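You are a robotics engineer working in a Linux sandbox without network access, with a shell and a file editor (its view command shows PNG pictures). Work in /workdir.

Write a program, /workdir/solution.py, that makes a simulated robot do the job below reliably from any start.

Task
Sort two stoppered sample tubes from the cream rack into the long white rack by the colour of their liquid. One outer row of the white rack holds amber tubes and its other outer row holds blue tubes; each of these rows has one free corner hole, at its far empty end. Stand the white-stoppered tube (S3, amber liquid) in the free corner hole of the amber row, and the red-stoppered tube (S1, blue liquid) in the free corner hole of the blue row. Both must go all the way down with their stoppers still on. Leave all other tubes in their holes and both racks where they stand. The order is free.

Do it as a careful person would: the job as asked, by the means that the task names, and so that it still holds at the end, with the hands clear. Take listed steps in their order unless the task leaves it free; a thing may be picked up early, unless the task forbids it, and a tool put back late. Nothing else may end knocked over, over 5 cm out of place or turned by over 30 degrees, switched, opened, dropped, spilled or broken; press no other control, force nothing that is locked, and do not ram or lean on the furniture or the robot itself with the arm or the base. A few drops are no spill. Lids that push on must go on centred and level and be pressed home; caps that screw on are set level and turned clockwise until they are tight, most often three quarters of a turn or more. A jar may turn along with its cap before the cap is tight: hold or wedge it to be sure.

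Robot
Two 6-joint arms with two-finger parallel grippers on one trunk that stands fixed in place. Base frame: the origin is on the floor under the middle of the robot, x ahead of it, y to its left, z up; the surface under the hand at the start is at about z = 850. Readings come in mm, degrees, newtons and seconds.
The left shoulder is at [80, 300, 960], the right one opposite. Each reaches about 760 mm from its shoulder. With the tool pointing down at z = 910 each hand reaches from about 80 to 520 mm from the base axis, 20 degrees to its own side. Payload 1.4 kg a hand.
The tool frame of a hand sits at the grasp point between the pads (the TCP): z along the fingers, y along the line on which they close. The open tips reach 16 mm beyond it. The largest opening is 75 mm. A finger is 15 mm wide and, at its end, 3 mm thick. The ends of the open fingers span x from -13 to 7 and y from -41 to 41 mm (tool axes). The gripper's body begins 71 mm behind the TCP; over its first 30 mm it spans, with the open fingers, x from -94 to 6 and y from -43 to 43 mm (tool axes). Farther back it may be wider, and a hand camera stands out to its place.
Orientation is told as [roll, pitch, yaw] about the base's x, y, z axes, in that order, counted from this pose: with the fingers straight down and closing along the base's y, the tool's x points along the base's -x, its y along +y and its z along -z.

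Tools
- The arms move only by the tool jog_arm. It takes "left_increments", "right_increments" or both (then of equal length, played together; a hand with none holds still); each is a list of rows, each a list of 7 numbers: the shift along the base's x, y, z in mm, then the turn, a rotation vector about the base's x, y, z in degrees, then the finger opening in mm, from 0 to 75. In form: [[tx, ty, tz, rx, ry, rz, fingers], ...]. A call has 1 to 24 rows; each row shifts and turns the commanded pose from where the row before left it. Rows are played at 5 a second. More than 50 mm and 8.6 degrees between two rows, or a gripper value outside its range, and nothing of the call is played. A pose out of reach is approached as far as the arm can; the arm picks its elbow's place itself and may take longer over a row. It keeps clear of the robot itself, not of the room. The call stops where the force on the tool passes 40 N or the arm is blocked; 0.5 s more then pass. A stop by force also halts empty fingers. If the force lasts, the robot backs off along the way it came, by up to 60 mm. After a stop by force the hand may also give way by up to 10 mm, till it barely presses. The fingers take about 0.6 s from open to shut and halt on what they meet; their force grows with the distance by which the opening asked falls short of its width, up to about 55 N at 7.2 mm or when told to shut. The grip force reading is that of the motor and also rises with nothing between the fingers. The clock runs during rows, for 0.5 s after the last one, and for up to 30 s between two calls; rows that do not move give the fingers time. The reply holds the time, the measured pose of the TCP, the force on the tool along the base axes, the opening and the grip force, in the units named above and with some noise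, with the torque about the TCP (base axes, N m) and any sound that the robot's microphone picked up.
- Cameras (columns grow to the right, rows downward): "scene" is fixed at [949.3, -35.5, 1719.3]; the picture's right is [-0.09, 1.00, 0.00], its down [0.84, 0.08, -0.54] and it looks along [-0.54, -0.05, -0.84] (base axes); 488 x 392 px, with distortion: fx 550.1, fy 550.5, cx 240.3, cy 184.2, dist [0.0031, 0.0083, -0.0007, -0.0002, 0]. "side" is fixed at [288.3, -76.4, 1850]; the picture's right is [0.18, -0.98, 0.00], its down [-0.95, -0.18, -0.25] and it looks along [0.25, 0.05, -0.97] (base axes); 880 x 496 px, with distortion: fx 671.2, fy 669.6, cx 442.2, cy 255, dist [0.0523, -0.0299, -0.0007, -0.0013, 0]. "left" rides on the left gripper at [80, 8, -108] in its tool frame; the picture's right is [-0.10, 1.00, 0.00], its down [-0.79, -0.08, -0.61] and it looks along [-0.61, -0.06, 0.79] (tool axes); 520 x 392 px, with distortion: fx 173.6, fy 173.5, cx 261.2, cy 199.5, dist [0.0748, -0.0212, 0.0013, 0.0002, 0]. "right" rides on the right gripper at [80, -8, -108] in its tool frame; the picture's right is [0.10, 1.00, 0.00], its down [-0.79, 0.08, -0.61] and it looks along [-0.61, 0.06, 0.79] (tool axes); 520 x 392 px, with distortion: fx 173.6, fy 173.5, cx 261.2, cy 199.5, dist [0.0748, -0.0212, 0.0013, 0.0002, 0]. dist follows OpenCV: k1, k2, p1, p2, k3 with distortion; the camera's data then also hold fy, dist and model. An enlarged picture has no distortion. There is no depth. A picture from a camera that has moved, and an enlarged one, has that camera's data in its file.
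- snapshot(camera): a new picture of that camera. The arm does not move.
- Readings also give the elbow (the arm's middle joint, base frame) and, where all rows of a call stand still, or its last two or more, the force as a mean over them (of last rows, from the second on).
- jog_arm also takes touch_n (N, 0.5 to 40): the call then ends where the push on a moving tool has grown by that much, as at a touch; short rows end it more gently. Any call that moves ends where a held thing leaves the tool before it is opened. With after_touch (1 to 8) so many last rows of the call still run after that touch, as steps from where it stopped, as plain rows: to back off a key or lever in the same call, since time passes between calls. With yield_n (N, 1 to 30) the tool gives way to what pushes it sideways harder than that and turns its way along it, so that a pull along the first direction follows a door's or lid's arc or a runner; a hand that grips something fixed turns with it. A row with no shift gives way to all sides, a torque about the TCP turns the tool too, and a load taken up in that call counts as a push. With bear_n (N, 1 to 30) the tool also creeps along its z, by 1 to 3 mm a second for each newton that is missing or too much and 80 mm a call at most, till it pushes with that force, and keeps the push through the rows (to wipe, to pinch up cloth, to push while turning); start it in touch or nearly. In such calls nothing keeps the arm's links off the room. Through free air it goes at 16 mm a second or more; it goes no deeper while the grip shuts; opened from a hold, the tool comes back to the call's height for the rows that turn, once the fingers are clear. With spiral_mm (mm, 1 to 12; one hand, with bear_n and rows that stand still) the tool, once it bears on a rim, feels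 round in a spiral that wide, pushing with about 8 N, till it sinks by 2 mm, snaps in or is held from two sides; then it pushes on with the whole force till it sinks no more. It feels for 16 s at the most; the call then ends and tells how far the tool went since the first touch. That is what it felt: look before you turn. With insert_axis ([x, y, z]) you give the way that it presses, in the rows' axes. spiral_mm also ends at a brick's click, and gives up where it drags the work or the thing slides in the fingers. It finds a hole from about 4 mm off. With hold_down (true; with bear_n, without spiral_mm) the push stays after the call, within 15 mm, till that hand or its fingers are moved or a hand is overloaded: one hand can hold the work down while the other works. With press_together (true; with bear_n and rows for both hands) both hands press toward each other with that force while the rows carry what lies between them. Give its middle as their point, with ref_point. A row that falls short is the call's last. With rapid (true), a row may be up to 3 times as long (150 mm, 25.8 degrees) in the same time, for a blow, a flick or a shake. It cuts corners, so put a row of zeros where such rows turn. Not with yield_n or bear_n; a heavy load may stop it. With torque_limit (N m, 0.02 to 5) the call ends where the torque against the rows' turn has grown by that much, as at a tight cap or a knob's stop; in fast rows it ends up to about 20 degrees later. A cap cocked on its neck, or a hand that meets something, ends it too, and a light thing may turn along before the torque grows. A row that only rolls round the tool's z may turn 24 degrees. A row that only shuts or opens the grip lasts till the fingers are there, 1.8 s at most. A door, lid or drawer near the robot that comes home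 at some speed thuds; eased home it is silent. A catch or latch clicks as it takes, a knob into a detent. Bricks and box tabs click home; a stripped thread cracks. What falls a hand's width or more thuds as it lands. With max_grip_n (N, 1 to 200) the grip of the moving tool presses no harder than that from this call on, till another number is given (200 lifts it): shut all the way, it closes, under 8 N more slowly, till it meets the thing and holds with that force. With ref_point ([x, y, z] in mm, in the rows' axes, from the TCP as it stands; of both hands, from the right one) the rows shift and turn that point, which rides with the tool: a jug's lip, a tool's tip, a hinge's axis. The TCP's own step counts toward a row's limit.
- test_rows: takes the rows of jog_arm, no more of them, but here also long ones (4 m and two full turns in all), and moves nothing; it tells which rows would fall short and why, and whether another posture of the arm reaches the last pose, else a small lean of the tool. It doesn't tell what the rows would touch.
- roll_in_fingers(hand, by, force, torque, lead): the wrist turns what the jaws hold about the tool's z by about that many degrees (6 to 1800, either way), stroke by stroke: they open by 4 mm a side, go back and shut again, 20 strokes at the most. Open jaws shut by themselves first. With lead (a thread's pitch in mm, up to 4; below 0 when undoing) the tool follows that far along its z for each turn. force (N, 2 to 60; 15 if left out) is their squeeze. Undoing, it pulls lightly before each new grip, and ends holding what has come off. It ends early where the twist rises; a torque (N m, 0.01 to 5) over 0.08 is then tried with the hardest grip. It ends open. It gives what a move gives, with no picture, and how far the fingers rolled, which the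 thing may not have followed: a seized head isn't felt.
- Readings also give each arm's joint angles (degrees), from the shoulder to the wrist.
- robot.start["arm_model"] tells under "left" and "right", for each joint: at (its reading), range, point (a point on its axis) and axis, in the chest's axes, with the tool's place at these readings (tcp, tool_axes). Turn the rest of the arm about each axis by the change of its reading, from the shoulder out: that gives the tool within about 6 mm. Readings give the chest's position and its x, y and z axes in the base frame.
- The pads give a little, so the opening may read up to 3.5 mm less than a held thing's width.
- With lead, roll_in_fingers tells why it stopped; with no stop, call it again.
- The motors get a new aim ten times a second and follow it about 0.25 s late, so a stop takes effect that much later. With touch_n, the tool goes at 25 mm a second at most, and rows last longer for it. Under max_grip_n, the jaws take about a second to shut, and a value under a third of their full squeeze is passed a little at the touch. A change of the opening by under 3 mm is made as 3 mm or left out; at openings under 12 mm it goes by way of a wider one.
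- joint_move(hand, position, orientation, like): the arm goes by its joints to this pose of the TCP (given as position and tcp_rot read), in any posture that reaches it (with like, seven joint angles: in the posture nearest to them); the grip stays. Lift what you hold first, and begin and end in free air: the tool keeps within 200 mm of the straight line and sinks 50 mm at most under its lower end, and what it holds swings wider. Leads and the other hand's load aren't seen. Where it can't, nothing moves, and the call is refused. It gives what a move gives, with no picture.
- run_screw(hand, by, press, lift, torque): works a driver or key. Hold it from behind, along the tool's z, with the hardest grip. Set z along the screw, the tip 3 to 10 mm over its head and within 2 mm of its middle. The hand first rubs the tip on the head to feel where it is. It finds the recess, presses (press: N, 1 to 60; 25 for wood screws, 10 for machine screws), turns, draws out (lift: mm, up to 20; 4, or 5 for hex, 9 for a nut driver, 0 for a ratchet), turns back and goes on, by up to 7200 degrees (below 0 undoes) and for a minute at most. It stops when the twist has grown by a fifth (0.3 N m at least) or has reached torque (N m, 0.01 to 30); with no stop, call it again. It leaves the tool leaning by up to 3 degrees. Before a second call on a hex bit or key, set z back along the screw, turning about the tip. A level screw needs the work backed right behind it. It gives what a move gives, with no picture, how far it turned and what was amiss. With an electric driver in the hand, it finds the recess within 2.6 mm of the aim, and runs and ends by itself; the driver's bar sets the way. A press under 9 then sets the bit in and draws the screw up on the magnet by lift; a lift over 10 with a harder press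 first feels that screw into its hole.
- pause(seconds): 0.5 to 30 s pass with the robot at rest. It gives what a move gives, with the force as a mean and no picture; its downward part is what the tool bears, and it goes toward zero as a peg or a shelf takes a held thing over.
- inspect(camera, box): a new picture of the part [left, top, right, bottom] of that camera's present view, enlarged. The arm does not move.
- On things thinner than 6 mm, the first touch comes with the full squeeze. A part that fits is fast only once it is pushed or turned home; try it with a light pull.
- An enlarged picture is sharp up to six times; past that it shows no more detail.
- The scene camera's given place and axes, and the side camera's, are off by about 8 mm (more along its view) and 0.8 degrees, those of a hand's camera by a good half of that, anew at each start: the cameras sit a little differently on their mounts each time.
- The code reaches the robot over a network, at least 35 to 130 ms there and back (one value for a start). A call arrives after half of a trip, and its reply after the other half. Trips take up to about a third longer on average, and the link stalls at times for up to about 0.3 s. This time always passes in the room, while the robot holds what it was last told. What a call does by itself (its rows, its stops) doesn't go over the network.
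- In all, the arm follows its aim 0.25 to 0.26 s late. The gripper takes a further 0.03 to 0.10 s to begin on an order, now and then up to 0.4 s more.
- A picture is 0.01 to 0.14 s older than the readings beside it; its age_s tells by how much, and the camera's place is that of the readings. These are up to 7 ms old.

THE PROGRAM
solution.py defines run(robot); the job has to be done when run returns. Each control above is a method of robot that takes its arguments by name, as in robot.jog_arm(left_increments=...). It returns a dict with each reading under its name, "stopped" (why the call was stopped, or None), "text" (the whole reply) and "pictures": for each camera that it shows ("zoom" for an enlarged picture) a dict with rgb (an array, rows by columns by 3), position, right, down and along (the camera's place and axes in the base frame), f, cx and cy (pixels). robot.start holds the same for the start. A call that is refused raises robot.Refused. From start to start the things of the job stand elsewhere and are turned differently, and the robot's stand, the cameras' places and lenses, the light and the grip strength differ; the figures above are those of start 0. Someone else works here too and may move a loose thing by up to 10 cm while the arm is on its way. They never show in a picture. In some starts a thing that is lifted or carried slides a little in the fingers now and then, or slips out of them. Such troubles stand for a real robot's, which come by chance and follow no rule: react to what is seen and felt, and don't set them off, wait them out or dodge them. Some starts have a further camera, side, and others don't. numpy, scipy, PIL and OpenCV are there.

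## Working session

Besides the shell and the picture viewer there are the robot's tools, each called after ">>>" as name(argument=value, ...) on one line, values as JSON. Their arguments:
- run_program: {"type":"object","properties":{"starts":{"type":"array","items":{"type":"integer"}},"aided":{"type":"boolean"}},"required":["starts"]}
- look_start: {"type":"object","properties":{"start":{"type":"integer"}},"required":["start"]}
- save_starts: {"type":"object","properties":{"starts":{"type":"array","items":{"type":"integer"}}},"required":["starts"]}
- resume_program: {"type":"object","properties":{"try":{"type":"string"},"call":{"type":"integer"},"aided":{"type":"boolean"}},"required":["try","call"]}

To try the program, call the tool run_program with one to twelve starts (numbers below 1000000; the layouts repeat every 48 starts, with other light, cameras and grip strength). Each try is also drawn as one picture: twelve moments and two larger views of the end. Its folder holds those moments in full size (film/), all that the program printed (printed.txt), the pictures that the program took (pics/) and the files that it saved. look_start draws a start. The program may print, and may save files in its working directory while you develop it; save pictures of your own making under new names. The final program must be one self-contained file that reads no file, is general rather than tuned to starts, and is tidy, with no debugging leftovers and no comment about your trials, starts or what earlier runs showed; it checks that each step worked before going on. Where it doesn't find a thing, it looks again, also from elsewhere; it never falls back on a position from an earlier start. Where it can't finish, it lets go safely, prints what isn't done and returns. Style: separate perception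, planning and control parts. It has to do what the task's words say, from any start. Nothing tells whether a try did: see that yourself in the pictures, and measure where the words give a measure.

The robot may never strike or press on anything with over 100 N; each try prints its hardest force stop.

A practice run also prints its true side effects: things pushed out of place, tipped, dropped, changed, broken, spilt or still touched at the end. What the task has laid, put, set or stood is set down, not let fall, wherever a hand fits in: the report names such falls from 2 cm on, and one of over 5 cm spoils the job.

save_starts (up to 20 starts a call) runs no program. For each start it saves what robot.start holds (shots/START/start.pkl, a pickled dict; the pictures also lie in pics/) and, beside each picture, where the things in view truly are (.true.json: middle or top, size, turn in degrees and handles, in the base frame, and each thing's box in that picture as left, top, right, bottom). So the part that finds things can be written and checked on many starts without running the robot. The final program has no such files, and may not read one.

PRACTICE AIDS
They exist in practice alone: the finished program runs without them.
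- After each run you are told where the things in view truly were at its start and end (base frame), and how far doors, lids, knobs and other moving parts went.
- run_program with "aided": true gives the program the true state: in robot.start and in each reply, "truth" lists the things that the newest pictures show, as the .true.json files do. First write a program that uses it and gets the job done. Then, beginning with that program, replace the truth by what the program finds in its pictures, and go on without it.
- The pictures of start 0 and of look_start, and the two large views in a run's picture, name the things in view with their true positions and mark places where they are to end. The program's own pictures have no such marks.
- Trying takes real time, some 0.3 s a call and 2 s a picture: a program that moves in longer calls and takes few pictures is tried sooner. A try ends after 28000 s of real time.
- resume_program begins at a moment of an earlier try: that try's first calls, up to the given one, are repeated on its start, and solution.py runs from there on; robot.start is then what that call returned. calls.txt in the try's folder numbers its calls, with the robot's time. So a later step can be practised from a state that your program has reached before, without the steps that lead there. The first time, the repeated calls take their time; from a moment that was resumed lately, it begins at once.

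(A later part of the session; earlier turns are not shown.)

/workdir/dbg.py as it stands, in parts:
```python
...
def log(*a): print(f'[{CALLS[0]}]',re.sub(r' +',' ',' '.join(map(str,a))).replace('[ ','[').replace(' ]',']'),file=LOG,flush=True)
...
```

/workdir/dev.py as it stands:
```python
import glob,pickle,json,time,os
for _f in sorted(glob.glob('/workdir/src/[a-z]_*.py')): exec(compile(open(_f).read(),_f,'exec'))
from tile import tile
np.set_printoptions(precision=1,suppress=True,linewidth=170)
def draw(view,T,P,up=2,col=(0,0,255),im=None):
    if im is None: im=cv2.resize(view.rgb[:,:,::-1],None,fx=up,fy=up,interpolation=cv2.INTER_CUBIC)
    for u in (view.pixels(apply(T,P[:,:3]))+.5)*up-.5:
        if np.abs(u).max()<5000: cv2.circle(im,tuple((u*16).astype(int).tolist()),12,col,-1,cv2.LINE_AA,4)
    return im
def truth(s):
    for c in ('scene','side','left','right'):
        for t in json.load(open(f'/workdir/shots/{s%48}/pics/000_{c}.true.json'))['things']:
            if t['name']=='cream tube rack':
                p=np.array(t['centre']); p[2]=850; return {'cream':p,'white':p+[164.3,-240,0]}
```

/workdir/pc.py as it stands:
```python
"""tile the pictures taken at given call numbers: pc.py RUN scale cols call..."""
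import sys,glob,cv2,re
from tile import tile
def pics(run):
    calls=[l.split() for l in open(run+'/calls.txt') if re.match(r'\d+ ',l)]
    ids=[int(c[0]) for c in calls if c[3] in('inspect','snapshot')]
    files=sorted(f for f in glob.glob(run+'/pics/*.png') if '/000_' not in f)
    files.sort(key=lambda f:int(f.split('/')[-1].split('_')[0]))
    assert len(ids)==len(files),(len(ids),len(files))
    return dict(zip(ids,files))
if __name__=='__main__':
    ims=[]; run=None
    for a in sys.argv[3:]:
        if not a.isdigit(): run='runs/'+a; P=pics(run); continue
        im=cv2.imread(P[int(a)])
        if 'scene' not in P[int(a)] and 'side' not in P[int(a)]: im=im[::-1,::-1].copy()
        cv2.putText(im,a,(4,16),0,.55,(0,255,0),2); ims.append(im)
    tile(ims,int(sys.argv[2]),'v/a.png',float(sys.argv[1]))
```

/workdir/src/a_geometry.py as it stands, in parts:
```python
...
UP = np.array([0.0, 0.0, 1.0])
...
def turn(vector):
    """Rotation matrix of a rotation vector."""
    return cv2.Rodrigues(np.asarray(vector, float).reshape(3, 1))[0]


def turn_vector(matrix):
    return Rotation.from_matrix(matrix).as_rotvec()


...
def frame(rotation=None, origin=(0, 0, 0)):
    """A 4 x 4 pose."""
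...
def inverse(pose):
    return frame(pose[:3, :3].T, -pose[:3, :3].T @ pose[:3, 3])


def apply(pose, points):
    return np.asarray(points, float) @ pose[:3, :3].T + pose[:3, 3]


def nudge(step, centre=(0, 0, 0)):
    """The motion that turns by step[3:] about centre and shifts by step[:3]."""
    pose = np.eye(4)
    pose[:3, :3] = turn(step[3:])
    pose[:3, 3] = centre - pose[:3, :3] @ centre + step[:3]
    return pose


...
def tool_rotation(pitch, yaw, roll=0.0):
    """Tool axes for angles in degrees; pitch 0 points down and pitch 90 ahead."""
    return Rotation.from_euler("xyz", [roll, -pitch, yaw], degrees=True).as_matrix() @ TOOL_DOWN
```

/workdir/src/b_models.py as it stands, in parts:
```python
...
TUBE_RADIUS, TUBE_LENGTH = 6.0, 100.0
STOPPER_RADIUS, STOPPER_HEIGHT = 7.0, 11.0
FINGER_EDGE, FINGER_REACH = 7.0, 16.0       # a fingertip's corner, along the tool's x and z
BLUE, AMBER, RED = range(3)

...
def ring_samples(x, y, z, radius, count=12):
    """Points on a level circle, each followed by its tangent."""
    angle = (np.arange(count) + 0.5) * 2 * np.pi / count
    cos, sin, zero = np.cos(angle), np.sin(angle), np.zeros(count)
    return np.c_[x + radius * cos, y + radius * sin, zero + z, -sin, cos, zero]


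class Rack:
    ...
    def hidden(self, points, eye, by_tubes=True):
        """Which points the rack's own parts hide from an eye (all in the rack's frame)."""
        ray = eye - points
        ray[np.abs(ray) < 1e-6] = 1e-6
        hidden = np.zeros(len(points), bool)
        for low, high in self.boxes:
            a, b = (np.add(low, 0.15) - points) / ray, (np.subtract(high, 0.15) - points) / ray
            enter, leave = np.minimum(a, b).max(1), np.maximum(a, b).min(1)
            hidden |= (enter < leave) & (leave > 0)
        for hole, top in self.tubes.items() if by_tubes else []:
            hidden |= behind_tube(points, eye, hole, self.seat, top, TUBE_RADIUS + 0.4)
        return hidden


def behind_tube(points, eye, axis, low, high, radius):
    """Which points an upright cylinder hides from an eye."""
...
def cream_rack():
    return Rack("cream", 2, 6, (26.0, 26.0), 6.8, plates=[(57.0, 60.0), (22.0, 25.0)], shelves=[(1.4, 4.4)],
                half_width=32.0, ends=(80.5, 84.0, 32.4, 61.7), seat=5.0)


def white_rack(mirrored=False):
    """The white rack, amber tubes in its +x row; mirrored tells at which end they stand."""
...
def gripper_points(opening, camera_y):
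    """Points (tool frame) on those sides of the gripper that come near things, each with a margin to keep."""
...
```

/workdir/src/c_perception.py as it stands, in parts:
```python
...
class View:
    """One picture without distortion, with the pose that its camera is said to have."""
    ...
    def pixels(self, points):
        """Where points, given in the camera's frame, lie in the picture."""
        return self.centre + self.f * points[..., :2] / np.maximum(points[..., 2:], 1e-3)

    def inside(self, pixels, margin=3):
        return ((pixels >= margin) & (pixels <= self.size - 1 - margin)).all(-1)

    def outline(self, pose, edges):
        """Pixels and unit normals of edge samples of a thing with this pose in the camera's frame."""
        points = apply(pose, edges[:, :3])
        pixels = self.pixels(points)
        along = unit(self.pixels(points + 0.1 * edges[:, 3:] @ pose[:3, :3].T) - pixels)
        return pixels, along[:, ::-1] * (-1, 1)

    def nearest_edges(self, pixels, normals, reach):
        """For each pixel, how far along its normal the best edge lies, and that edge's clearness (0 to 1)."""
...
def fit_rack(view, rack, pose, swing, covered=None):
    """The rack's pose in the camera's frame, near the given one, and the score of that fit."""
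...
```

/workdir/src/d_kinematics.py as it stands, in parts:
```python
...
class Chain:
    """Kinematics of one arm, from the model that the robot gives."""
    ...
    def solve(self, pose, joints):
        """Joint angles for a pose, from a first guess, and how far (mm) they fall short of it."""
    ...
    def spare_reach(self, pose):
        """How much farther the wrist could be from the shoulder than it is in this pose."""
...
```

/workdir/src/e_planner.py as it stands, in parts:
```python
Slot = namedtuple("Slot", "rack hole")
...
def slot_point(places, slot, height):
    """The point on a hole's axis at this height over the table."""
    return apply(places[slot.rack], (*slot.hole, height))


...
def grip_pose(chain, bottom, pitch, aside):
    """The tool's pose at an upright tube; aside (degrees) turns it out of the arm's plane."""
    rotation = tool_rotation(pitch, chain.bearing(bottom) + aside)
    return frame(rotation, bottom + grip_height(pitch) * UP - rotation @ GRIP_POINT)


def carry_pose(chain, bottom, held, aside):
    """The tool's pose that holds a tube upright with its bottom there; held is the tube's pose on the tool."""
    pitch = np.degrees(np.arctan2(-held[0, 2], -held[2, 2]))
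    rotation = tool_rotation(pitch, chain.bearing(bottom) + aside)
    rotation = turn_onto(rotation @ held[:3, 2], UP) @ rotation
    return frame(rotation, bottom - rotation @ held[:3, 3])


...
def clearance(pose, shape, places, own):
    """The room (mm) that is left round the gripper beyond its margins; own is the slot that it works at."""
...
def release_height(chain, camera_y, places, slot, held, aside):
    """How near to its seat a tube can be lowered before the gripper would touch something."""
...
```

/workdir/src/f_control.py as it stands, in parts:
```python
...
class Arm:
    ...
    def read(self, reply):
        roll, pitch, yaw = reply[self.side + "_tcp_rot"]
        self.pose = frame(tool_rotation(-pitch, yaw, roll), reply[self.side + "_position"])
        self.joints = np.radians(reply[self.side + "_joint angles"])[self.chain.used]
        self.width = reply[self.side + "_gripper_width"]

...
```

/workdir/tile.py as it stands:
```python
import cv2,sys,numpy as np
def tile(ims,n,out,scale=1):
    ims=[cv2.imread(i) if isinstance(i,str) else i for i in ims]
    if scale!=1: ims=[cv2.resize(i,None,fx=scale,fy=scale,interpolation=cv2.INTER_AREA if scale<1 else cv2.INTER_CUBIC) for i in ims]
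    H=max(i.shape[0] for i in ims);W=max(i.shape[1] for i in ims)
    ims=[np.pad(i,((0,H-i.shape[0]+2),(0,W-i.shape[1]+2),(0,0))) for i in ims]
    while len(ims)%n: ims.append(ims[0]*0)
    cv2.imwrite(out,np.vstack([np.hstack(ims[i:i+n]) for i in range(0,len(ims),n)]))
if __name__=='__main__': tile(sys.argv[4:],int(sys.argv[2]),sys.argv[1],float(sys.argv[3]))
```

```bash
cd /workdir && cat > t14.py <<'E'
from dev import *
from pc import pics
import collections,sys
def load(f):
    d=json.load(open(f[:-4]+'.json')); d['rgb']=cv2.imread(f)[:,:,::-1]; return View(d)
if __name__=='__main__':
  white=white_rack(); P=pics('runs/020_start2')
  for calls,place,tilt in (([39,44,46,48,50,52,56,60,64,70,76,82,88,138,140,322,327,329,394],(618.4,-3.3,857.2),(2.1,2.4,0)),([421,426,428,430,434,438,442,452,462,470,476,482,499],(606.9,-3.4,860.3),(2.1,4.2,0))):
    acc=collections.defaultdict(list)
    for c in calls:
        v=load(P[c]); cam=frame(turn(np.radians(tilt))@v.pose[:3,:3],v.pose[:3,3])
        pose,sc=fit_rack(v,white,inverse(cam)@frame(None,place),0.12)
        if sc<0.7: print(c,'bad',sc); continue
        eye=inverse(pose)[:3,3]
        for i in range(4):
            for j in range(15):
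                x,y=white.holes[i,j]; E=ring_samples(x,y,103,6.5,40); E=E[~white.hidden(E[:,:3],eye)]
                if len(E)<36: continue
                px,n=v.outline(pose,E)
                if not v.inside(px).all(): continue
                scale=v.f/apply(pose,(x,y,103))[2]
                if scale<1.3: continue
                g,cl=v.nearest_edges(px,n,1.5*scale)
                J=np.stack([((v.pixels(apply(pose,E[:,:3]+d))-px)*n).sum(1) for d in (np.array([1.,0,0]),np.array([0,1.,0]),(E[:,:3]-(x,y,103))/6.5)],1)
                w=cl.copy(); s=np.zeros(3)
                for _ in range(5):
                    s=np.linalg.solve(J.T@(J*w[:,None])+1e-2*np.eye(3),J.T@(w*g)); w=cl/(1+((g-J@s)/.7)**2)
                if cl.mean()>.5: acc[i,j].append(s)
    print('----')
    for j in range(15):
        print(j,' | '.join((f'{len(acc[i,j]):2d} '+' '.join(f'{a:5.2f}' for a in np.median(acc[i,j],0))) if acc[i,j] else ' '*20 for i in range(4)))
E
python3 t14.py
```

```text
88 bad 0.4634087533430298
----
0                      |                      |                      |  1 -0.47  0.24 -0.31
1                      |                      |                      |  1 -0.41  0.05 -0.38
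2                      |                      |                      |  1 -0.25  0.09 -0.25
3                      |                      |                      |  2 -0.37  0.11 -0.36
4                      |                      | 13 -0.55 -0.07 -0.33 |  8 -0.39 -0.18 -0.37
5                      |                      | 17 -0.34 -0.09 -0.28 | 13 -0.43 -0.25 -0.20
6                      | 18 -0.18  0.09 -0.21 | 18 -0.20  0.10 -0.14 |                     
7 18 -0.10  0.24 -0.10 | 18 -0.06  0.14 -0.07 | 18 -0.23  0.09 -0.10 |                     
8 18 -0.00  0.12 -0.05 | 18 -0.08  0.15 -0.08 | 18 -0.19  0.09 -0.07 |                     
9 18 -0.01  0.11 -0.02 | 18 -0.07  0.14 -0.03 | 18 -0.15  0.05 -0.09 |                     
10 18 -0.01  0.12  0.01 | 18 -0.11  0.11 -0.03 | 17 -0.19  0.05 -0.10 |                     
11 15 -0.01  0.13  0.05 | 16 -0.11  0.10 -0.04 | 16 -0.18  0.05 -0.07 |                     
12 13 -0.04  0.11  0.07 | 16 -0.10  0.10 -0.00 | 17 -0.17  0.06 -0.03 |                     
13 14 -0.03  0.13  0.07 | 17 -0.07  0.10  0.10 | 13 -0.15  0.08  0.04 |                     
14 13 -0.02  0.11  0.09 |  3 -0.10  0.05  0.10 |  5 -0.14  0.08  0.13 |                     
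----
0                      |                      |  1 -0.01 -0.30  0.19 |  3 -0.04  0.01 -0.03
1                      |                      |                      | 11 -0.03 -0.13  0.04
2                      |                      |                      |  4 -0.16 -0.20  0.11
3                      |                      |                      |  4 -0.15 -0.20  0.06
4                      |                      |                      |  5 -0.15 -0.14  0.04
5                      |                      |                      |  5 -0.09 -0.18  0.01
6                      |                      |                      |  5 -0.09 -0.11 -0.06
7                      |                      |                      |                     
8 12  0.02 -0.04  0.03 |                      |                      |                     
9 12 -0.02 -0.07  0.01 |  2  0.03 -0.07 -0.02 |  1 -0.13 -0.29  0.17 |                     
10 11 -0.01  0.04 -0.05 |  2 -0.00 -0.05 -0.07 |  1 -0.05 -0.18 -0.05 |                     
11  9 -0.06  0.07 -0.06 | 13 -0.02 -0.06 -0.10 |  3 -0.08 -0.08 -0.13 |                     
12  6 -0.03 -0.11 -0.10 | 13 -0.05  0.01 -0.13 |  2 -0.05 -0.13 -0.02 |                     
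13  4 -0.02 -0.28 -0.05 | 13 -0.07 -0.08 -0.11 |  4 -0.14 -0.09 -0.20 |                     
14  3 -0.18  0.07 -0.27 | 12 -0.06  0.04 -0.12 | 12 -0.22  0.03 -0.22 |                     
```

```bash
cd /workdir && grep -h "search" runs/*/log.txt | sed 's/array//g' | cut -c1-150 | head -50
```

```text
[10] search side cream [0.87] (([400.1, 137.8, 855. ]), ([-0.4,  0.2,  0.2]))
[12] search side white [0.93, 0.77, 0.59, 0.71] (([ 563.1, -101.5,  858.5]), ([-0.5, -0.1,  0.3]))
[10] search side cream [0.87] (([400.1, 137.8, 855.1]), ([-0.4,  0.2,  0.2]))
[12] search side white [0.93, 0.77, 0.59, 0.71] (([ 563.1, -101.5,  858.5]), ([-0.5, -0.1,  0.3]))
[10] search side cream [0.87] (([400.1, 137.8, 855.1]), ([-0.4,  0.2,  0.2]))
[12] search side white [0.93, 0.77, 0.59, 0.71] (([ 563.1, -101.5,  858.5]), ([-0.5, -0.1,  0.3]))
[10] search side cream [0.87] (([400.1, 137.8, 855.1]), ([-0.4,  0.2,  0.2]))
[12] search side white [0.93, 0.77, 0.59, 0.71] (([ 563.1, -101.5,  858.5]), ([-0.5, -0.1,  0.3]))
[10] search side cream [0.82] (([494.6, 102.3, 844.7]), ([0.2, 0.6, 0.4]))
[12] search side white [0.89, 0.76, 0.62, 0.7] (([658. , -136.3, 848.5]), ([0.3, 0.5, 0.6]))
[53] search side cream [0.85] (([493.8, 101. , 844.9]), ([0.2, 0.6, 0.9]))
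[55] search side white [0.89] (([658.1, -136.3, 848.4]), ([0.3, 0.5, 0.6]))
[69] search side cream [0.85] (([493.8, 101. , 844.9]), ([0.2, 0.6, 0.9]))
[71] search side white [0.89] (([658. , -136.2, 848.6]), ([0.4, 0.5, 0.6]))
[10] search side cream [0.89] (([386.1, 186.8, 850.4]), ([-1.6, -0.2, 0.3]))
[12] search side white [0.69, 0.68, 0.65, 0.65] (([549.5, -50.6, 851.]), ([-1. , -0.4, 0.4]))
[135] search side cream [0.95] (([385.6, 185.6, 849.9]), ([-1.6, -0.2, 0.4]))
[137] search side white [0.68] (([549.5, -50.7, 850.9]), ([-0.9, -0.4, 0.4]))
[161] search side cream [0.95] (([385.6, 185.5, 850.]), ([-1.6, -0.2, 0.4]))
[163] search side white [0.68] (([549.5, -50.7, 851.]), ([-1. , -0.4, 0.4]))
[10] search side cream [0.84] (([450.7, 224. , 853.1]), ([-0.8, 0.1, -0.2]))
[12] search side white [0.79, 0.75, 0.68, 0.7] (([612.7, -18.1, 859.9]), ([-1.1, -0.3, -0.2]))
[317] search side cream [0.88] (([449.2, 224.2, 853.3]), ([-0.9, 0.1, 0.7]))
[319] search side white [0.79] (([612.8, -18.1, 859.8]), ([-1.2, -0.3, -0.2]))
[10] search side cream [0.85] (([449.9, 395.1, 860.2]), ([0.3, -0.3, -0.1]))
[12] search side white [0.85, 0.77, 0.65, 0.71] (([612.3, 154.3, 863.1]), ([0. , -0.3, 0.]))
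[41] search side cream [0.9] (([448.9, 394.2, 859.6]), ([0.4, -0.3, 0.7]))
[43] search side white [0.86] (([612.3, 154.3, 863.2]), ([0. , -0.3, 0.]))
[73] search side cream [0.88] (([450.2, 394.3, 859.]), ([0.5, -0.3, 0.1]))
[75] search side white [0.86] (([612.3, 154.3, 863.2]), ([0. , -0.3, 0.]))
```

```bash
cd /workdir && python3 pc.py 1 2 020_start2 92 104 118 381
```

```text
(no output)
```

View /workdir/v/a.png

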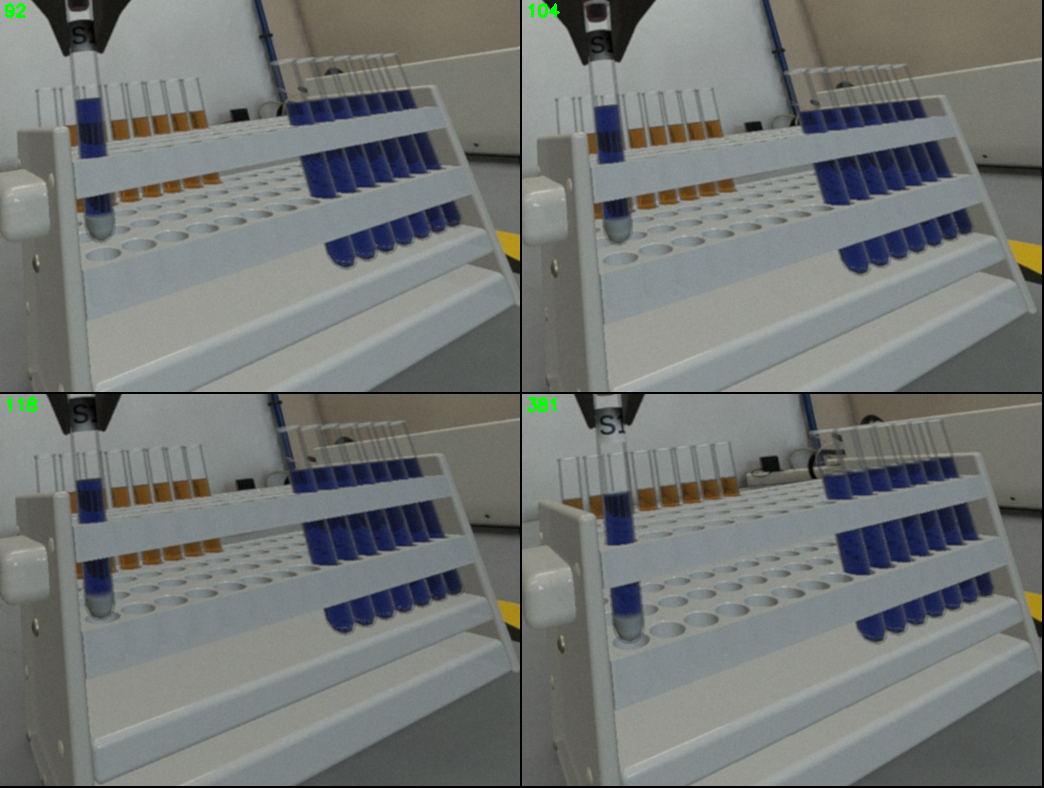

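```bash
cd /workdir && python3 t12.py; python3 - <<'E'
from dev import *
print([(s,*truth(s)['cream'][:2].astype(int).tolist()) for s in sorted(range(40),key=lambda s:truth(s)['cream'][0])])
st=pickle.load(open('shots/0/start.pkl','rb'))
print(st['arm_model']['right']); print([s for s in range(40) if 'side' not in pickle.load(open(f'shots/{s}/start.pkl','rb'))['pictures']])
for s in (0,5,27,37,31): st=pickle.load(open(f'shots/{s}/start.pkl','rb')); print(s,st['chest position'],st['arm_model']['right']['point'][:2])
E
```

```text
13 | l c 13 p70   0  24 r11 room 10 sp152 | r c 40 p72 -24   0 r 9 room -5 sp126 | l c 15 p72   0   8 r16 room  5 sp 24 | r c 14 p70 -16 -16 r13 room  2 sp144 2.7
 9 | l c 13 p70   0 -24 r10 room 10 sp120 | r c 28 p72 -24   0 r 9 room -2 sp139 | l c 55 p76   0   8 r20 room  5 sp -5 | r c  9 p68 -16  -8 r14 room  4 sp139 2.3
 4 | l c 12 p68   0 -24 r12 room  8 sp 38 | r c 11 p70 -24   0 r11 room  4 sp123 |                                         | r c  6 p68  -8   0 r14 room  4 sp102 2.0
 8 | l c 12 p68   0 -24 r12 room  8 sp 75 | r c 17 p72 -24   0 r 9 room  1 sp 99 |                                         | r c  9 p68  -8  -8 r14 room  2 sp 94 2.0
11 | l c  8 p70   0  16 r11 room  9 sp114 | r c 25 p72 -24   0 r 9 room -2 sp 71 | l c 53 p76   0   0 r20 room  6 sp -5 | r c 10 p68 -16  -8 r14 room  4 sp 83 2.3
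 2 | l c  8 p70   0  16 r11 room  8 sp124 | r c 30 p78 -24   0 r 8 room -1 sp 75 | l c 33 p74   0  -8 r17 room  7 sp  4 | r c 12 p68 -16   0 r16 room  4 sp 77 2.3
36 | l c  5 p70   0   8 r11 room  7 sp138 | r c 44 p80 -24   0 r 8 room -2 sp 65 | l c 18 p72   0   8 r15 room  7 sp 12 | r c 13 p68 -16 -16 r14 room  3 sp 61 2.2
30 | l c  4 p70   0   0 r11 room  5 sp154 |                                         | l c  7 p68   0   8 r14 room  6 sp 28 | r c 41 p78 -16  24 r 7 room  2 sp 63 1.8
32 | l c  4 p70   0   0 r11 room  5 sp157 |                                         | l c  7 p68   0   8 r14 room  6 sp 36 | r c 59 p80 -16  24 r 7 room  1 sp 62 1.8
 7 | l c  4 p70   0   0 r11 room  5 sp162 |                                         | l c  6 p68   0   8 r14 room  5 sp 54 |                                         1.8
26 | l c  5 p70  -8   0 r11 room  5 sp163 |                                         | l c  6 p68   0   0 r14 room  4 sp 67 |                                         1.5
 0 | l c 13 p70   0 -24 r10 room 10 sp 24 | r c 10 p70 -24   0 r11 room  5 sp 72 |                                         | r c  6 p68  -8   0 r14 room  4 sp 57 2.0
17 | l c 18 p74   0 -24 r 8 room 13 sp 20 | r c 10 p70 -24   0 r11 room  5 sp 61 |                                         | r c  6 p68  -8   0 r14 room  4 sp 42 2.0
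12 | l c  5 p70   0   8 r11 room  8 sp 91 | r c 42 p80 -24   0 r 8 room  1 sp 42 | l c 85 p80   0   0 r22 room  1 sp-12 | r c 13 p70 -16   0 r15 room  4 sp 41 1.8
29 | l c  8 p70   0  16 r11 room  9 sp 36 | r c 29 p80 -16   0 r 8 room -1 sp 32 |                                         | r c 13 p72  -8   0 r15 room  4 sp 20 1.8
39 | l c  8 p70   0  16 r11 room  9 sp 28 | r c 30 p80 -16   0 r 8 room -0 sp 24 |                                         | r c 18 p72  -8   0 r15 room  4 sp 12 1.8
35 | l c 64 p80   0  24 r 8 room  1 sp-12 | r c 12 p74 -16   0 r 9 room  4 sp 22 |                                         | r c 25 p74   0   0 r15 room  4 sp  6 1.5
 1 | l c 12 p74   0  16 r 9 room 10 sp 24 | r c 47 p80 -16   0 r 8 room  1 sp  8 |                                         | r c 33 p76  -8   0 r18 room  5 sp  7 1.7
31 | l c  7 p72   0   8 r 9 room  8 sp 25 |                                         |                                         | r c 87 p78  -8   0 r20 room  5 sp-11 1.4
 5 |                                         | r c 37 p80  -8   0 r 8 room  1 sp  3 |                                         | r c107 p82   0   0 r23 room -4 sp-11 0.8
37 | l c 41 p78   0  16 r 8 room  6 sp -5 |                                         |                                         |                                         0.9
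27 | l c 46 p80   0  16 r 8 room  1 sp -3 |                                         |                                         |                                         0.8
[(13, 379, 190), (33, 387, 190), (9, 396, 140), (21, 408, 190), (23, 445, 240), (2, 450, 233), (4, 450, 63), (6, 450, 263), (7, 450, 391), (8, 450, 142), (10, 450, 104), (11, 450, 201), (14, 450, 247), (15, 450, 117), (16, 450, 267), (18, 450, 119), (20, 450, 122), (22, 450, 132), (24, 450, 119), (26, 450, 423), (28, 450, 126), (30, 450, 325), (32, 450, 344), (34, 450, 145), (36, 450, 262), (38, 450, 147), (19, 467, 190), (25, 488, 140), (0, 500, 97), (12, 500, 237), (17, 517, 90), (29, 543, 190), (3, 546, 190), (39, 552, 190), (1, 572, 190), (35, 580, 90), (31, 587, 240), (37, 621, 190), (5, 624, 90), (27, 625, 190)]
{'at': [0.25, 26.86, 0.0, 93.41, 60.57, 90.46, -0.27], 'range': [[-148.0, 173.0], [-88.0, 118.0], [0.0, 0.0], [2.0, 175.0], [-88.0, 88.0], [2.0, 178.0], [-118.0, 118.0]], 'point': [[60.0, -300.0, -40.9], [80.0, -299.9, 0.0], [80.0, -299.9, 0.0], [199.3, -299.4, 235.5], [441.1, -298.3, 163.8], [479.5, -298.2, 89.3], [439.5, -298.6, 54.6]], 'axis': [[0.0, 0.0, 1.0], [-0.0044, 1.0, 0.0], [0.0, 0.0, 0.0], [-0.0044, 1.0, 0.0], [-0.0044, 1.0, 0.0], [-0.9999, -0.0044, 0.0146], [-0.0145, -0.0081, -0.9999]], 'slides': [False, False, False, False, False, False, False], 'tcp': [393.6, -300.1, -75.8], 'tool_axes': [[-0.9999, -0.0091, 0.0146], [-0.0092, 0.9999, -0.008], [-0.0145, -0.0081, -0.9999]]}
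[]
0 [0.0, -0.1, 959.9] [[60.0, -300.0, -40.9], [80.0, -299.9, 0.0]]
5 [-0.0, -0.0, 960.0] [[60.0, -300.0, -40.9], [80.0, -299.9, 0.0]]
27 [0.0, -0.1, 960.0] [[60.0, -300.0, -40.9], [80.0, -299.9, 0.0]]
37 [0.1, 0.0, 959.9] [[60.0, -300.0, -40.9], [80.0, -300.1, 0.0]]
31 [0.1, -0.0, 960.0] [[60.0, -300.0, -40.9], [80.0, -300.1, 0.0]]
```

```bash
cd /workdir && cat > t15.py <<'E'
from dev import *
import types
cream,white=cream_rack(),white_rack()
cream.tubes={(-13.,65.):116,(-13.,13.):116,(-13.,-65.):105,(13.,39.):105,(13.,-13.):105}
st=pickle.load(open('shots/0/start.pkl','rb'))
h=types.SimpleNamespace(chain=Chain(st,'right'),camera_y=-8)
print(h.chain.link,h.chain.hub,h.chain.span)
for s in (31,5,37,27):
    tr=truth(s); places={r:frame(None,tr[r.name]) for r in (cream,white)}
    src,tg=Slot(cream,(-13.,13.)),Slot(white,white.goals[AMBER]); b=slot_point(places,src,5); print(s,tr)
    for p in (70,74,78,82,86,90,94,98,102):
        g=grip_pose(h.chain,b,p,0); held=inverse(g)@frame(None,b); o=f' p{p} pick sp {h.chain.spare_reach(g):4.0f} up55 {h.chain.spare_reach(frame(None,55*UP)@g):4.0f} room {clearance(g,gripper_points(30,-8),places,src):4.0f} |'
        for a in (0,8,16):
            r=release_height(h.chain,-8,places,tg,held,a); sp=[h.chain.spare_reach(carry_pose(h.chain,slot_point(places,tg,z),held,a)) for z in (37+r,108,140)]
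            o+=f'  a{a} r{r:3.0f} sp {np.round(sp).astype(int)}'
        print(o)
E
python3 t15.py
```

```text
73.93444844947719 [ -44.     0.  -166.3] 512.703220513961
31 {'cream': array([587., 240., 850.]), 'white': array([751.3,   0. , 850. ])}
 p70 pick sp  -11 up55  -25 room   -2 |  a0 r 16 sp [-17 -35 -48]  a8 r 16 sp [-19 -37 -50]  a16 r 16 sp [-25 -43 -56]
 p74 pick sp   -0 up55  -13 room   -2 |  a0 r 16 sp [ -5 -22 -35]  a8 r 17 sp [ -7 -24 -37]  a16 r 18 sp [-14 -30 -42]
 p78 pick sp   10 up55   -1 room   -2 |  a0 r 20 sp [  6  -9 -21]  a8 r 20 sp [  3 -12 -23]  a16 r 20 sp [ -3 -18 -29]
 p82 pick sp   19 up55    9 room   -4 |  a0 r 23 sp [15  2 -9]  a8 r 23 sp [ 13   0 -11]  a16 r 23 sp [  6  -6 -17]
 p86 pick sp   26 up55   18 room  -12 |  a0 r 26 sp [23 12  2]  a8 r 27 sp [21 10  0]  a16 r 27 sp [14  4 -6]
 p90 pick sp   31 up55   25 room  -21 |  a0 r 30 sp [30 21 12]  a8 r 30 sp [28 19 10]  a16 r 30 sp [21 12  3]
 p94 pick sp   34 up55   31 room  -31 |  a0 r 35 sp [35 28 20]  a8 r 35 sp [33 26 18]  a16 r 34 sp [26 19 11]
 p98 pick sp   36 up55   34 room  -41 |  a0 r 40 sp [38 34 27]  a8 r 39 sp [36 31 24]  a16 r 39 sp [29 24 18]
 p102 pick sp   35 up55   36 room  -50 |  a0 r 45 sp [40 37 31]  a8 r 45 sp [38 35 29]  a16 r 44 sp [31 28 22]
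5 {'cream': array([624.,  90., 850.]), 'white': array([ 788.3, -150. ,  850. ])}
 p70 pick sp   59 up55   44 room    4 |  a0 r 13 sp [-29 -47 -60]  a8 r 16 sp [-31 -49 -62]  a16 r 16 sp [-37 -55 -67]
 p74 pick sp   71 up55   57 room    5 |  a0 r 15 sp [-17 -34 -46]  a8 r 16 sp [-19 -36 -48]  a16 r 17 sp [-26 -42 -54]
 p78 pick sp   81 up55   69 room    5 |  a0 r 19 sp [ -7 -21 -33]  a8 r 20 sp [ -9 -24 -35]  a16 r 20 sp [-15 -30 -41]
 p82 pick sp   90 up55   80 room   -4 |  a0 r 23 sp [  3 -10 -21]  a8 r 23 sp [  0 -12 -23]  a16 r 23 sp [ -6 -18 -29]
 p86 pick sp   98 up55   89 room  -12 |  a0 r 26 sp [ 11   0 -10]  a8 r 26 sp [  9  -2 -12]  a16 r 27 sp [  2  -8 -18]
 p90 pick sp  103 up55   97 room  -21 |  a0 r 30 sp [17  9  0]  a8 r 30 sp [15  7 -2]  a16 r 30 sp [ 8  0 -9]
 p94 pick sp  107 up55  102 room  -31 |  a0 r 35 sp [22 16  8]  a8 r 35 sp [20 14  6]  a16 r 35 sp [13  7 -1]
 p98 pick sp  108 up55  106 room  -41 |  a0 r 40 sp [26 21 14]  a8 r 40 sp [23 19 12]  a16 r 40 sp [16 12  5]
 p102 pick sp  108 up55  108 room  -50 |  a0 r 46 sp [27 24 19]  a8 r 45 sp [25 22 17]  a16 r 45 sp [18 15 10]
37 {'cream': array([621., 190., 850.]), 'white': array([785.3, -50. , 850. ])}
 p70 pick sp   -0 up55  -14 room    2 |  a0 r 16 sp [-38 -56 -68]  a8 r 16 sp [-40 -58 -70]  a16 r 16 sp [-46 -64 -76]
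 p74 pick sp   11 up55   -2 room    3 |  a0 r 16 sp [-26 -43 -55]  a8 r 17 sp [-29 -45 -57]  a16 r 17 sp [-35 -51 -63]
 p78 pick sp   21 up55   10 room    3 |  a0 r 20 sp [-16 -30 -41]  a8 r 20 sp [-18 -32 -43]  a16 r 20 sp [-24 -38 -50]
 p82 pick sp   30 up55   20 room   -4 |  a0 r 23 sp [ -6 -19 -29]  a8 r 23 sp [ -9 -21 -31]  a16 r 23 sp [-15 -27 -38]
 p86 pick sp   37 up55   29 room  -12 |  a0 r 26 sp [  2  -9 -18]  a8 r 27 sp [ -1 -11 -21]  a16 r 27 sp [ -7 -17 -27]
 p90 pick sp   42 up55   36 room  -21 |  a0 r 30 sp [ 8  0 -9]  a8 r 30 sp [  6  -2 -11]  a16 r 30 sp [ -1  -9 -18]
 p94 pick sp   45 up55   42 room  -31 |  a0 r 36 sp [13  7 -1]  a8 r 35 sp [11  4 -3]  a16 r 34 sp [  4  -2 -10]
 p98 pick sp   47 up55   45 room  -41 |  a0 r 40 sp [17 12  5]  a8 r 40 sp [14 10  3]  a16 r 40 sp [ 7  3 -4]
 p102 pick sp   46 up55   47 room  -50 |  a0 r 45 sp [18 15 10]  a8 r 45 sp [16 13  7]  a16 r 45 sp [9 6 0]
27 {'cream': array([625., 190., 850.]), 'white': array([789.3, -50. , 850. ])}
 p70 pick sp   -3 up55  -17 room    3 |  a0 r 16 sp [-42 -59 -72]  a8 r 16 sp [-44 -61 -74]  a16 r 16 sp [-50 -67 -79]
 p74 pick sp    8 up55   -5 room    3 |  a0 r 16 sp [-30 -47 -58]  a8 r 17 sp [-32 -49 -60]  a16 r 17 sp [-39 -55 -66]
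 p78 pick sp   18 up55    7 room    3 |  a0 r 20 sp [-20 -34 -45]  a8 r 20 sp [-22 -36 -47]  a16 r 20 sp [-28 -42 -53]
 p82 pick sp   27 up55   17 room   -4 |  a0 r 23 sp [-10 -23 -33]  a8 r 23 sp [-12 -25 -35]  a16 r 23 sp [-19 -31 -41]
 p86 pick sp   34 up55   26 room  -12 |  a0 r 26 sp [ -2 -13 -22]  a8 r 27 sp [ -4 -15 -24]  a16 r 27 sp [-11 -21 -31]
 p90 pick sp   39 up55   33 room  -21 |  a0 r 30 sp [  4  -4 -13]  a8 r 30 sp [  2  -6 -15]  a16 r 30 sp [ -5 -13 -21]
 p94 pick sp   43 up55   39 room  -31 |  a0 r 36 sp [ 9  3 -5]  a8 r 35 sp [ 7  1 -7]  a16 r 34 sp [  0  -6 -14]
 p98 pick sp   44 up55   42 room  -41 |  a0 r 40 sp [13  8  1]  a8 r 40 sp [10  6 -1]  a16 r 40 sp [ 3 -1 -8]
 p102 pick sp   44 up55   44 room  -50 |  a0 r 45 sp [14 11  6]  a8 r 45 sp [12  9  4]  a16 r 45 sp [ 5  2 -3]
```

```bash
cd /workdir && grep -n "TROUBLE" -B9 runs/020_start0/log.txt | cut -c1-170 | head -32; echo; grep -n "TROUBLE" -B9 runs/020_start13/log.txt | cut -c1-170 | head -24; tail -1 runs/020_start0/log.txt runs/020_start13/log.txt
```

```text
18-[34] r cream [0.85] grip pt [0.4 0.5 73.7] pitch 69.7 lead [1.2 -1.8 -10.8] w 30.0 spare 89 
19-[35] grip 11.6
20-[36] r cream [0.85] grip pt [0.1 0.3 72.8] pitch 69.6 lead [1.6 -1.7 -9.9] w 11.6 spare 89 
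21-[39] << pick None
22-[42] r white [0.77, 1.05] tip [-52.2 -274.1 136.1] lean [28.6 14.1] lead [5. 0.5 -6.1] w 11.6 spare 5 place [659.8 -161.7 840.8] tilt [-1.3 -4.3 0.]
23-[42] >> place
24-[43]  tube 0.82 0.75 moved tip [-0.7 0.4 0.] top [0.6 0.4 0.]
25-[45]  tube 0.88 0.79 moved tip [0.7 0.1 -0.] top [-0.4 -0. -0.]
26-[45] >> align
27:[49] TROUBLE the right camera doesn't see the white rack where it should be [0.39, 0.17, 0.46]
28-[53] search side cream [0.85] (array([493.8, 101. , 844.9]), array([0.2, 0.6, 0.9]))
29-[55] search side white [0.89] (array([658.1, -136.3, 848.4]), array([0.3, 0.5, 0.6]))
30-[58] r white [0.76, 1.06] tip [-192.5 -78.7 86.3] lean [29. 15.6] lead [5.1 3.1 -4.7] w 11.6 spare 2 place [658.9 -159.9 842.1] tilt [-1.3 -4.1 0.]
31-[58] >> place
32-[59]  tube 0.79 0.79 moved tip [-0.9 -0.2 0.1] top [0.6 0.2 0.1]
33-[61]  tube 0.86 0.82 moved tip [0.6 0.2 -0.1] top [-0.5 -0.2 -0.1]
34-[61] >> align
35:[65] TROUBLE the right camera doesn't see the white rack where it should be [0.4, 0.18, 0.59]
36-[69] search side cream [0.85] (array([493.8, 101. , 844.9]), array([0.2, 0.6, 0.9]))
37-[71] search side white [0.89] (array([658. , -136.2, 848.6]), array([0.4, 0.5, 0.6]))
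38-[74] r white [0.77, 1.07] tip [-188.9 -78.1 82.9] lean [29. 15.6] lead [2.3 3. -2.4] w 11.6 spare 3 place [658.2 -159.9 843.2] tilt [-1.2 -4.2 0.]
39-[74] >> place
40-[75]  tube 0.8 0.79 moved tip [-0.2 -0.1 0.1] top [0.5 0.1 0.1]
41-[77]  tube 0.87 0.81 moved tip [0.1 0.1 -0.1] top [-0.5 -0.1 -0.1]
42-[77] >> align
43:[81] TROUBLE the right camera doesn't see the white rack where it should be [0.28, 0.09, 0.15]

69-[118] >> place
70-[119]  tube 0.83 0.61 moved tip [2.8 0. 0.1] top [2. 0.2 0.1]
71-[121]  tube 0.79 0.79 moved tip [-0.6 -0. -0.] top [0.1 -0.2 -0.]
72-[121] >> align
73-[123] r white [0.65] tip [-2.6 1.3 62.4] lean [1.4 -0.6] lead [-1.1 -0.2 6.8] w 11.9 spare 108 
74-[125] r white [0.83] tip [-0.1 0.3 44.5] lean [-0.1 -0.3] lead [-0.8 -0.4 6.5] w 11.9 spare 125 
75-[127] r white [0.75] tip [-1.7 -0.2 37.6] lean [0.2 -0.3] lead [0.4 0.1 7.7] w 11.9 spare 129 
76-[127] << align None
77-[127] >> lower
78:[131] TROUBLE the right camera doesn't see the white rack where it should be [0.59, 0.33, 0.39]
--
84-[143]  tube 0.82 0.8 moved tip [-1.3 -0. -0.2] top [-0.6 -0.2 -0.2]
85-[143] >> align
86-[145] r white [0.65] tip [-3.1 1.2 61.1] lean [1.3 -0.5] lead [-0.4 0.7 7.] w 11.9 spare 110 
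87-[147] r white [0.86] tip [-0.4 0.8 45.9] lean [0.5 -0.3] lead [-0.5 0.3 5.7] w 11.9 spare 125 
88-[149] r white [0.7] tip [-0.7 0.2 37.8] lean [0.8 -0.2] lead [0.2 0. 6.] w 11.9 spare 132 
89-[149] << align None
90-[149] >> lower
91-[151] r white [0.64] tip [0.6 0.7 32.3] lean [-0.6 -0.3] lead [-0.8 -0.2 5.4] w 11.9 spare 137 
92-[153]  tube 0.88 0.77 moved tip [-0.1 0. -0.] top [-0.1 -0. -0.]
93:[157] TROUBLE the right camera doesn't see the white rack where it should be [0.52, 0.18, 0.32]
--
99-[169]  tube 0.83 0.79 moved tip [-1.7 0.3 -0.2] top [-0.8 -0.2 -0.2]
100-[169] >> aligntail: option used in invalid context -- 1
```

```bash
cd /workdir && python3 pc.py 0.7 3 020_start0 42 47 48 020_start13 123 127 129
```

```text
(no output)
```

View /workdir/v/a.png

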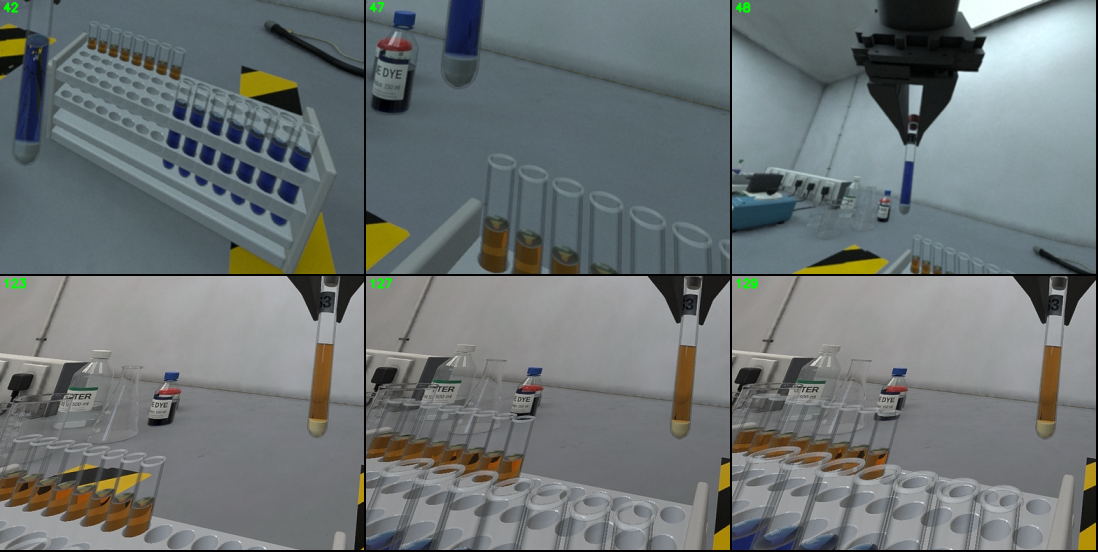

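```bash
cd /workdir && python3 - <<'E'
from dev import *
rows=[]
for s in range(40):
    st=pickle.load(open(f'shots/{s}/start.pkl','rb'))
    for h in ('left','right'):
        p=st['pictures'][h]; r,pi,y=st[h+'_tcp_rot']; T=frame(tool_rotation(-pi,y,r),st[h+'_position'])
        M=inverse(T)@frame(np.c_[p['right'],p['down'],p['along']],p['position'])
        up=np.degrees(np.arctan2(-M[0,2],M[2,2])); half=np.degrees(np.arctan(p['cy']/p['fy']))
        rows.append((s,p['f'],*M[:3,3],up,half,half-up,np.degrees(np.arctan(260/p['f'])),*p['rgb'].shape[:2]))
a=np.array(rows); print(a.min(0)); print(np.median(a,0)); print(a.max(0)); print(a[:6])
E
```

```text
[   0.   173.6   77.2   -8.9 -108.8   37.5   49.    11.3   56.3  392.   520. ]
[  19.5  173.6   79.8    0.5 -107.9   37.6   49.    11.4   56.3  392.   520. ]
[  39.   173.6   81.     8.4 -106.2   37.7   49.    11.5   56.3  392.   520. ]
[[   0.   173.6   79.8    8.  -107.5   37.7   49.    11.3   56.3  392.   520. ]
 [   0.   173.6   79.8   -8.9 -108.5   37.6   49.    11.4   56.3  392.   520. ]
 [   1.   173.6   80.2    7.7 -107.5   37.7   49.    11.3   56.3  392.   520. ]
 [   1.   173.6   78.8   -7.6 -108.4   37.7   49.    11.3   56.3  392.   520. ]
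 [   2.   173.6   79.5    7.8 -107.3   37.6   49.    11.4   56.3  392.   520. ]
 [   2.   173.6   80.5   -7.7 -108.6   37.5   49.    11.5   56.3  392.   520. ]]
```

```bash
cd /workdir && python3 - <<'E'
import re
s=open('src/b_models.py').read()
s=s.replace("""        for hole, top in self.tubes.items() if by_tubes else []:
            hidden |= behind_tube(points, eye, hole, self.seat, top, TUBE_RADIUS + 0.4)
""","""        for hole, top in self.tubes.items() if by_tubes else []:
            opaque = top if top > self.seat + TUBE_LENGTH else self.seat + FILL_HEIGHT
            hidden |= behind_tube(points, eye, hole, self.seat, opaque, TUBE_RADIUS + 0.4)
""")
s=s.replace("STOPPER_RADIUS, STOPPER_HEIGHT = 7.0, 11.0\n","STOPPER_RADIUS, STOPPER_HEIGHT = 7.0, 11.0\nFILL_HEIGHT = 80.0      # of the open tubes, which are clear above it\n")
open('src/b_models.py','w').write(s)
E
cat > t16.py <<'E'
from t14 import *
white=white_rack(); P=pics('runs/020_start13')
L=open('runs/020_start13/log.txt').read().splitlines()
print([l[:150] for l in L if 'place [' in l and 'r white' in l][0])
m=[l for l in L if 'place [' in l and 'r white' in l][0]
place=np.array(re.search(r'place \[(.*?)\]',m)[1].split(),float); tilt=np.array(re.search(r'tilt \[(.*?)\]',m)[1].split(),float)
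for c in (123,125,127,129,145,147,149,151,155):
    v=load(P[c]); cam=frame(turn(np.radians(tilt))@v.pose[:3,:3],v.pose[:3,3])
    t=time.time(); pose,sc=fit_rack(v,white,inverse(cam)@frame(None,place),0.12)
    p2,s2=fit_rack(v,white,nudge(np.array([1,1,1,.005,.005,.005]))@pose,0)
    g=np.r_[white.goals[AMBER],103]
    print(c,round(sc,2),round(s2,2),apply(cam@pose,g),apply(cam@p2,g),np.degrees(turn_vector((cam@pose)[:3,:3])),np.degrees(turn_vector((cam@p2)[:3,:3])),round(time.time()-t,1))
E
sed -i '1i import re' t16.py; python3 t16.py
```

```text
[118] r white [0.88, 1.03] tip [95.6 -391.4 120.1] lean [29.3 8.3] lead [0.7 2. -1.7] w 11.9 spare 13 place [536.8 -52.5 849.1] tilt [0.4 -0.7 0.]
123 0.58 0.57 [ 576.7 -159.3  951.6] [ 576.7 -159.3  951.5] [-1.1 -0.2  1.6] [-1.  -0.1  1.6] 0.5
125 0.78 0.78 [ 576.8 -158.8  951.4] [ 576.9 -158.8  951.4] [-1.1  0.1  1.5] [-1.1  0.1  1.5] 0.4
127 0.75 0.75 [ 576.8 -158.4  951.3] [ 576.7 -158.4  951.3] [-1.2  0.1  1.4] [-1.2  0.1  1.4] 0.5
129 0.72 0.72 [ 577.1 -158.6  950.9] [ 577.1 -158.5  950.8] [-1.1  0.3  1.6] [-1.1  0.3  1.6] 0.4
145 0.56 0.57 [ 576.2 -159.4  952.1] [ 576.5 -159.2  951.9] [-1.2 -0.1  1.4] [-1.1 -0.1  1.5] 0.4
147 0.77 0.77 [ 576.8 -159.   951.5] [ 576.8 -159.   951.4] [-1.2  0.1  1.5] [-1.2  0.1  1.5] 0.4
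149 0.74 0.73 [ 577.  -158.7  951.2] [ 576.9 -158.7  951.2] [-1.2  0.2  1.5] [-1.2  0.2  1.5] 0.4
151 0.7 0.7 [ 577.3 -158.4  951. ] [ 577.3 -158.4  951. ] [-1.2  0.2  1.6] [-1.2  0.2  1.6] 0.4
155 0.69 0.69 [ 577.  -159.2  950.9] [ 577.  -159.2  950.9] [-1.2  0.2  1.4] [-1.2  0.2  1.4] 0.4
```

```bash
cd /workdir && cat > t17.py <<'E'
import re
from t14 import *
white=white_rack(); P=pics('runs/020_start2')
for col,place,tilt,calls in ((BLUE,(618.4,-3.3,857.2),(2.1,2.4,0),[39,44,46,48,50,52,56,58,60,62,64,66,70,72,76,80,84,86,88,90,92,94,96,100,104,112,116,118,120,126,132]),(AMBER,(606.9,-3.4,860.3),(2.1,4.2,0),[421,426,428,430,434,438,442,444,452,458,462,470,474,478,482,486,490,492,494])):
  W=frame(None,place); R=turn(np.radians(tilt)); first=True
  for c in calls:
    v=load(P[c]); cam=frame(R@v.pose[:3,:3],v.pose[:3,3])
    pose,sc=fit_rack(v,white,inverse(cam)@W,0.12 if c in calls[:2] else 0.03)
    g=np.r_[white.goals[col],103]; W=cam@pose
    print(c,round(sc,2),apply(W,g),np.degrees(turn_vector(W[:3,:3])).round(2).tolist())
E
python3 t17.py
```

```text
39 0.8 [579.9  98.5 953.6] [-0.03, 0.1, 4.27]
44 0.93 [577.7  83.3 961.3] [-2.87, 0.22, 3.14]
46 0.92 [576.7  83.5 961.4] [-3.01, 0.32, 3.08]
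48 0.91 [576.9  83.9 961.3] [-3.05, 0.4, 3.03]
50 0.9 [576.7  84.5 961.1] [-3.01, 0.43, 3.04]
52 0.89 [576.8  84.6 960.8] [-2.99, 0.51, 3.05]
56 0.89 [577.2  86.3 960.8] [-2.96, 0.51, 3.18]
58 0.89 [577.5  87.  960.4] [-2.92, 0.52, 3.28]
60 0.88 [577.7  86.9 960.2] [-2.95, 0.58, 3.25]
62 0.87 [577.7  87.2 960. ] [-2.87, 0.49, 3.34]
64 0.86 [577.4  87.  959.8] [-2.82, 0.55, 3.27]
66 0.84 [577.8  88.1 960.4] [-2.86, 0.54, 3.36]
70 0.84 [577.9  88.2 960.4] [-2.82, 0.57, 3.39]
72 0.82 [578.   88.3 960. ] [-2.8, 0.62, 3.38]
76 0.82 [577.5  87.  960.4] [-2.81, 0.58, 3.26]
80 0.82 [577.   86.2 960.1] [-2.8, 0.52, 3.21]
84 0.8 [576.9  85.9 960. ] [-2.84, 0.6, 3.15]
86 0.8 [576.9  86.5 959.8] [-2.84, 0.61, 3.18]
88 0.79 [577.6  87.  959.7] [-2.82, 0.59, 3.19]
90 0.76 [577.8  87.8 959.5] [-2.87, 0.41, 3.2]
92 0.76 [577.1  87.9 959.7] [-2.97, 0.25, 3.15]
94 0.76 [577.4  88.  959.5] [-2.98, 0.27, 3.18]
96 0.77 [577.4  88.  959.5] [-3.02, 0.27, 3.13]
100 0.77 [576.9  88.6 959.7] [-3.09, 0.37, 3.25]
104 0.76 [577.3  89.  959.8] [-3.07, 0.33, 3.22]
112 0.77 [577.1  89.3 959.5] [-3.07, 0.39, 3.3]
116 0.76 [577.9  89.8 960.2] [-2.96, 0.29, 3.33]
118 0.75 [578.3  90.3 960. ] [-2.86, 0.25, 3.41]
120 0.77 [578.6  90.  960.1] [-2.81, 0.23, 3.45]
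126 0.79 [578.2  88.7 961. ] [-2.81, 0.37, 3.31]
132 0.81 [577.4  87.  961. ] [-2.83, 0.51, 3.25]
421 0.99 [ 646.1 -106.5  949.7] [-0.03, 0.02, 2.31]
426 0.84 [ 651.5 -113.5  961.4] [-0.51, -0.29, 0.01]
428 0.84 [ 651.8 -113.4  961.8] [-0.47, -0.37, 0.02]
430 0.83 [ 652.5 -114.5  962.4] [-0.47, -0.43, -0.17]
434 0.8 [ 652.4 -114.8  962.3] [-0.48, -0.38, -0.2]
438 0.76 [ 652.6 -115.4  962.2] [-0.5, -0.31, -0.34]
442 0.81 [ 652.7 -115.4  961.9] [-0.49, -0.25, -0.31]
444 0.84 [ 652.2 -115.1  962.4] [-0.52, -0.21, -0.31]
452 0.84 [ 651.9 -112.7  961. ] [-0.52, -0.19, -0.09]
458 0.83 [ 651.5 -112.1  961.2] [-0.46, -0.2, -0.09]
462 0.83 [ 651.5 -112.3  961.1] [-0.52, -0.14, -0.07]
470 0.82 [ 651.7 -112.8  961.3] [-0.55, -0.12, -0.17]
474 0.84 [ 651.9 -113.6  961.2] [-0.55, -0.1, -0.23]
478 0.89 [ 651.5 -112.8  960.9] [-0.51, 0.0, -0.2]
482 0.89 [ 652.1 -113.8  960.7] [-0.52, 0.11, -0.29]
486 0.87 [ 652.3 -113.5  960.3] [-0.54, 0.2, -0.26]
490 0.86 [ 652.4 -113.3  960.5] [-0.49, 0.15, -0.19]
492 0.77 [ 651.6 -113.1  960.8] [-0.49, 0.04, -0.13]
494 0.75 [ 651.7 -113.6  961.2] [-0.31, -0.39, 0.19]
```

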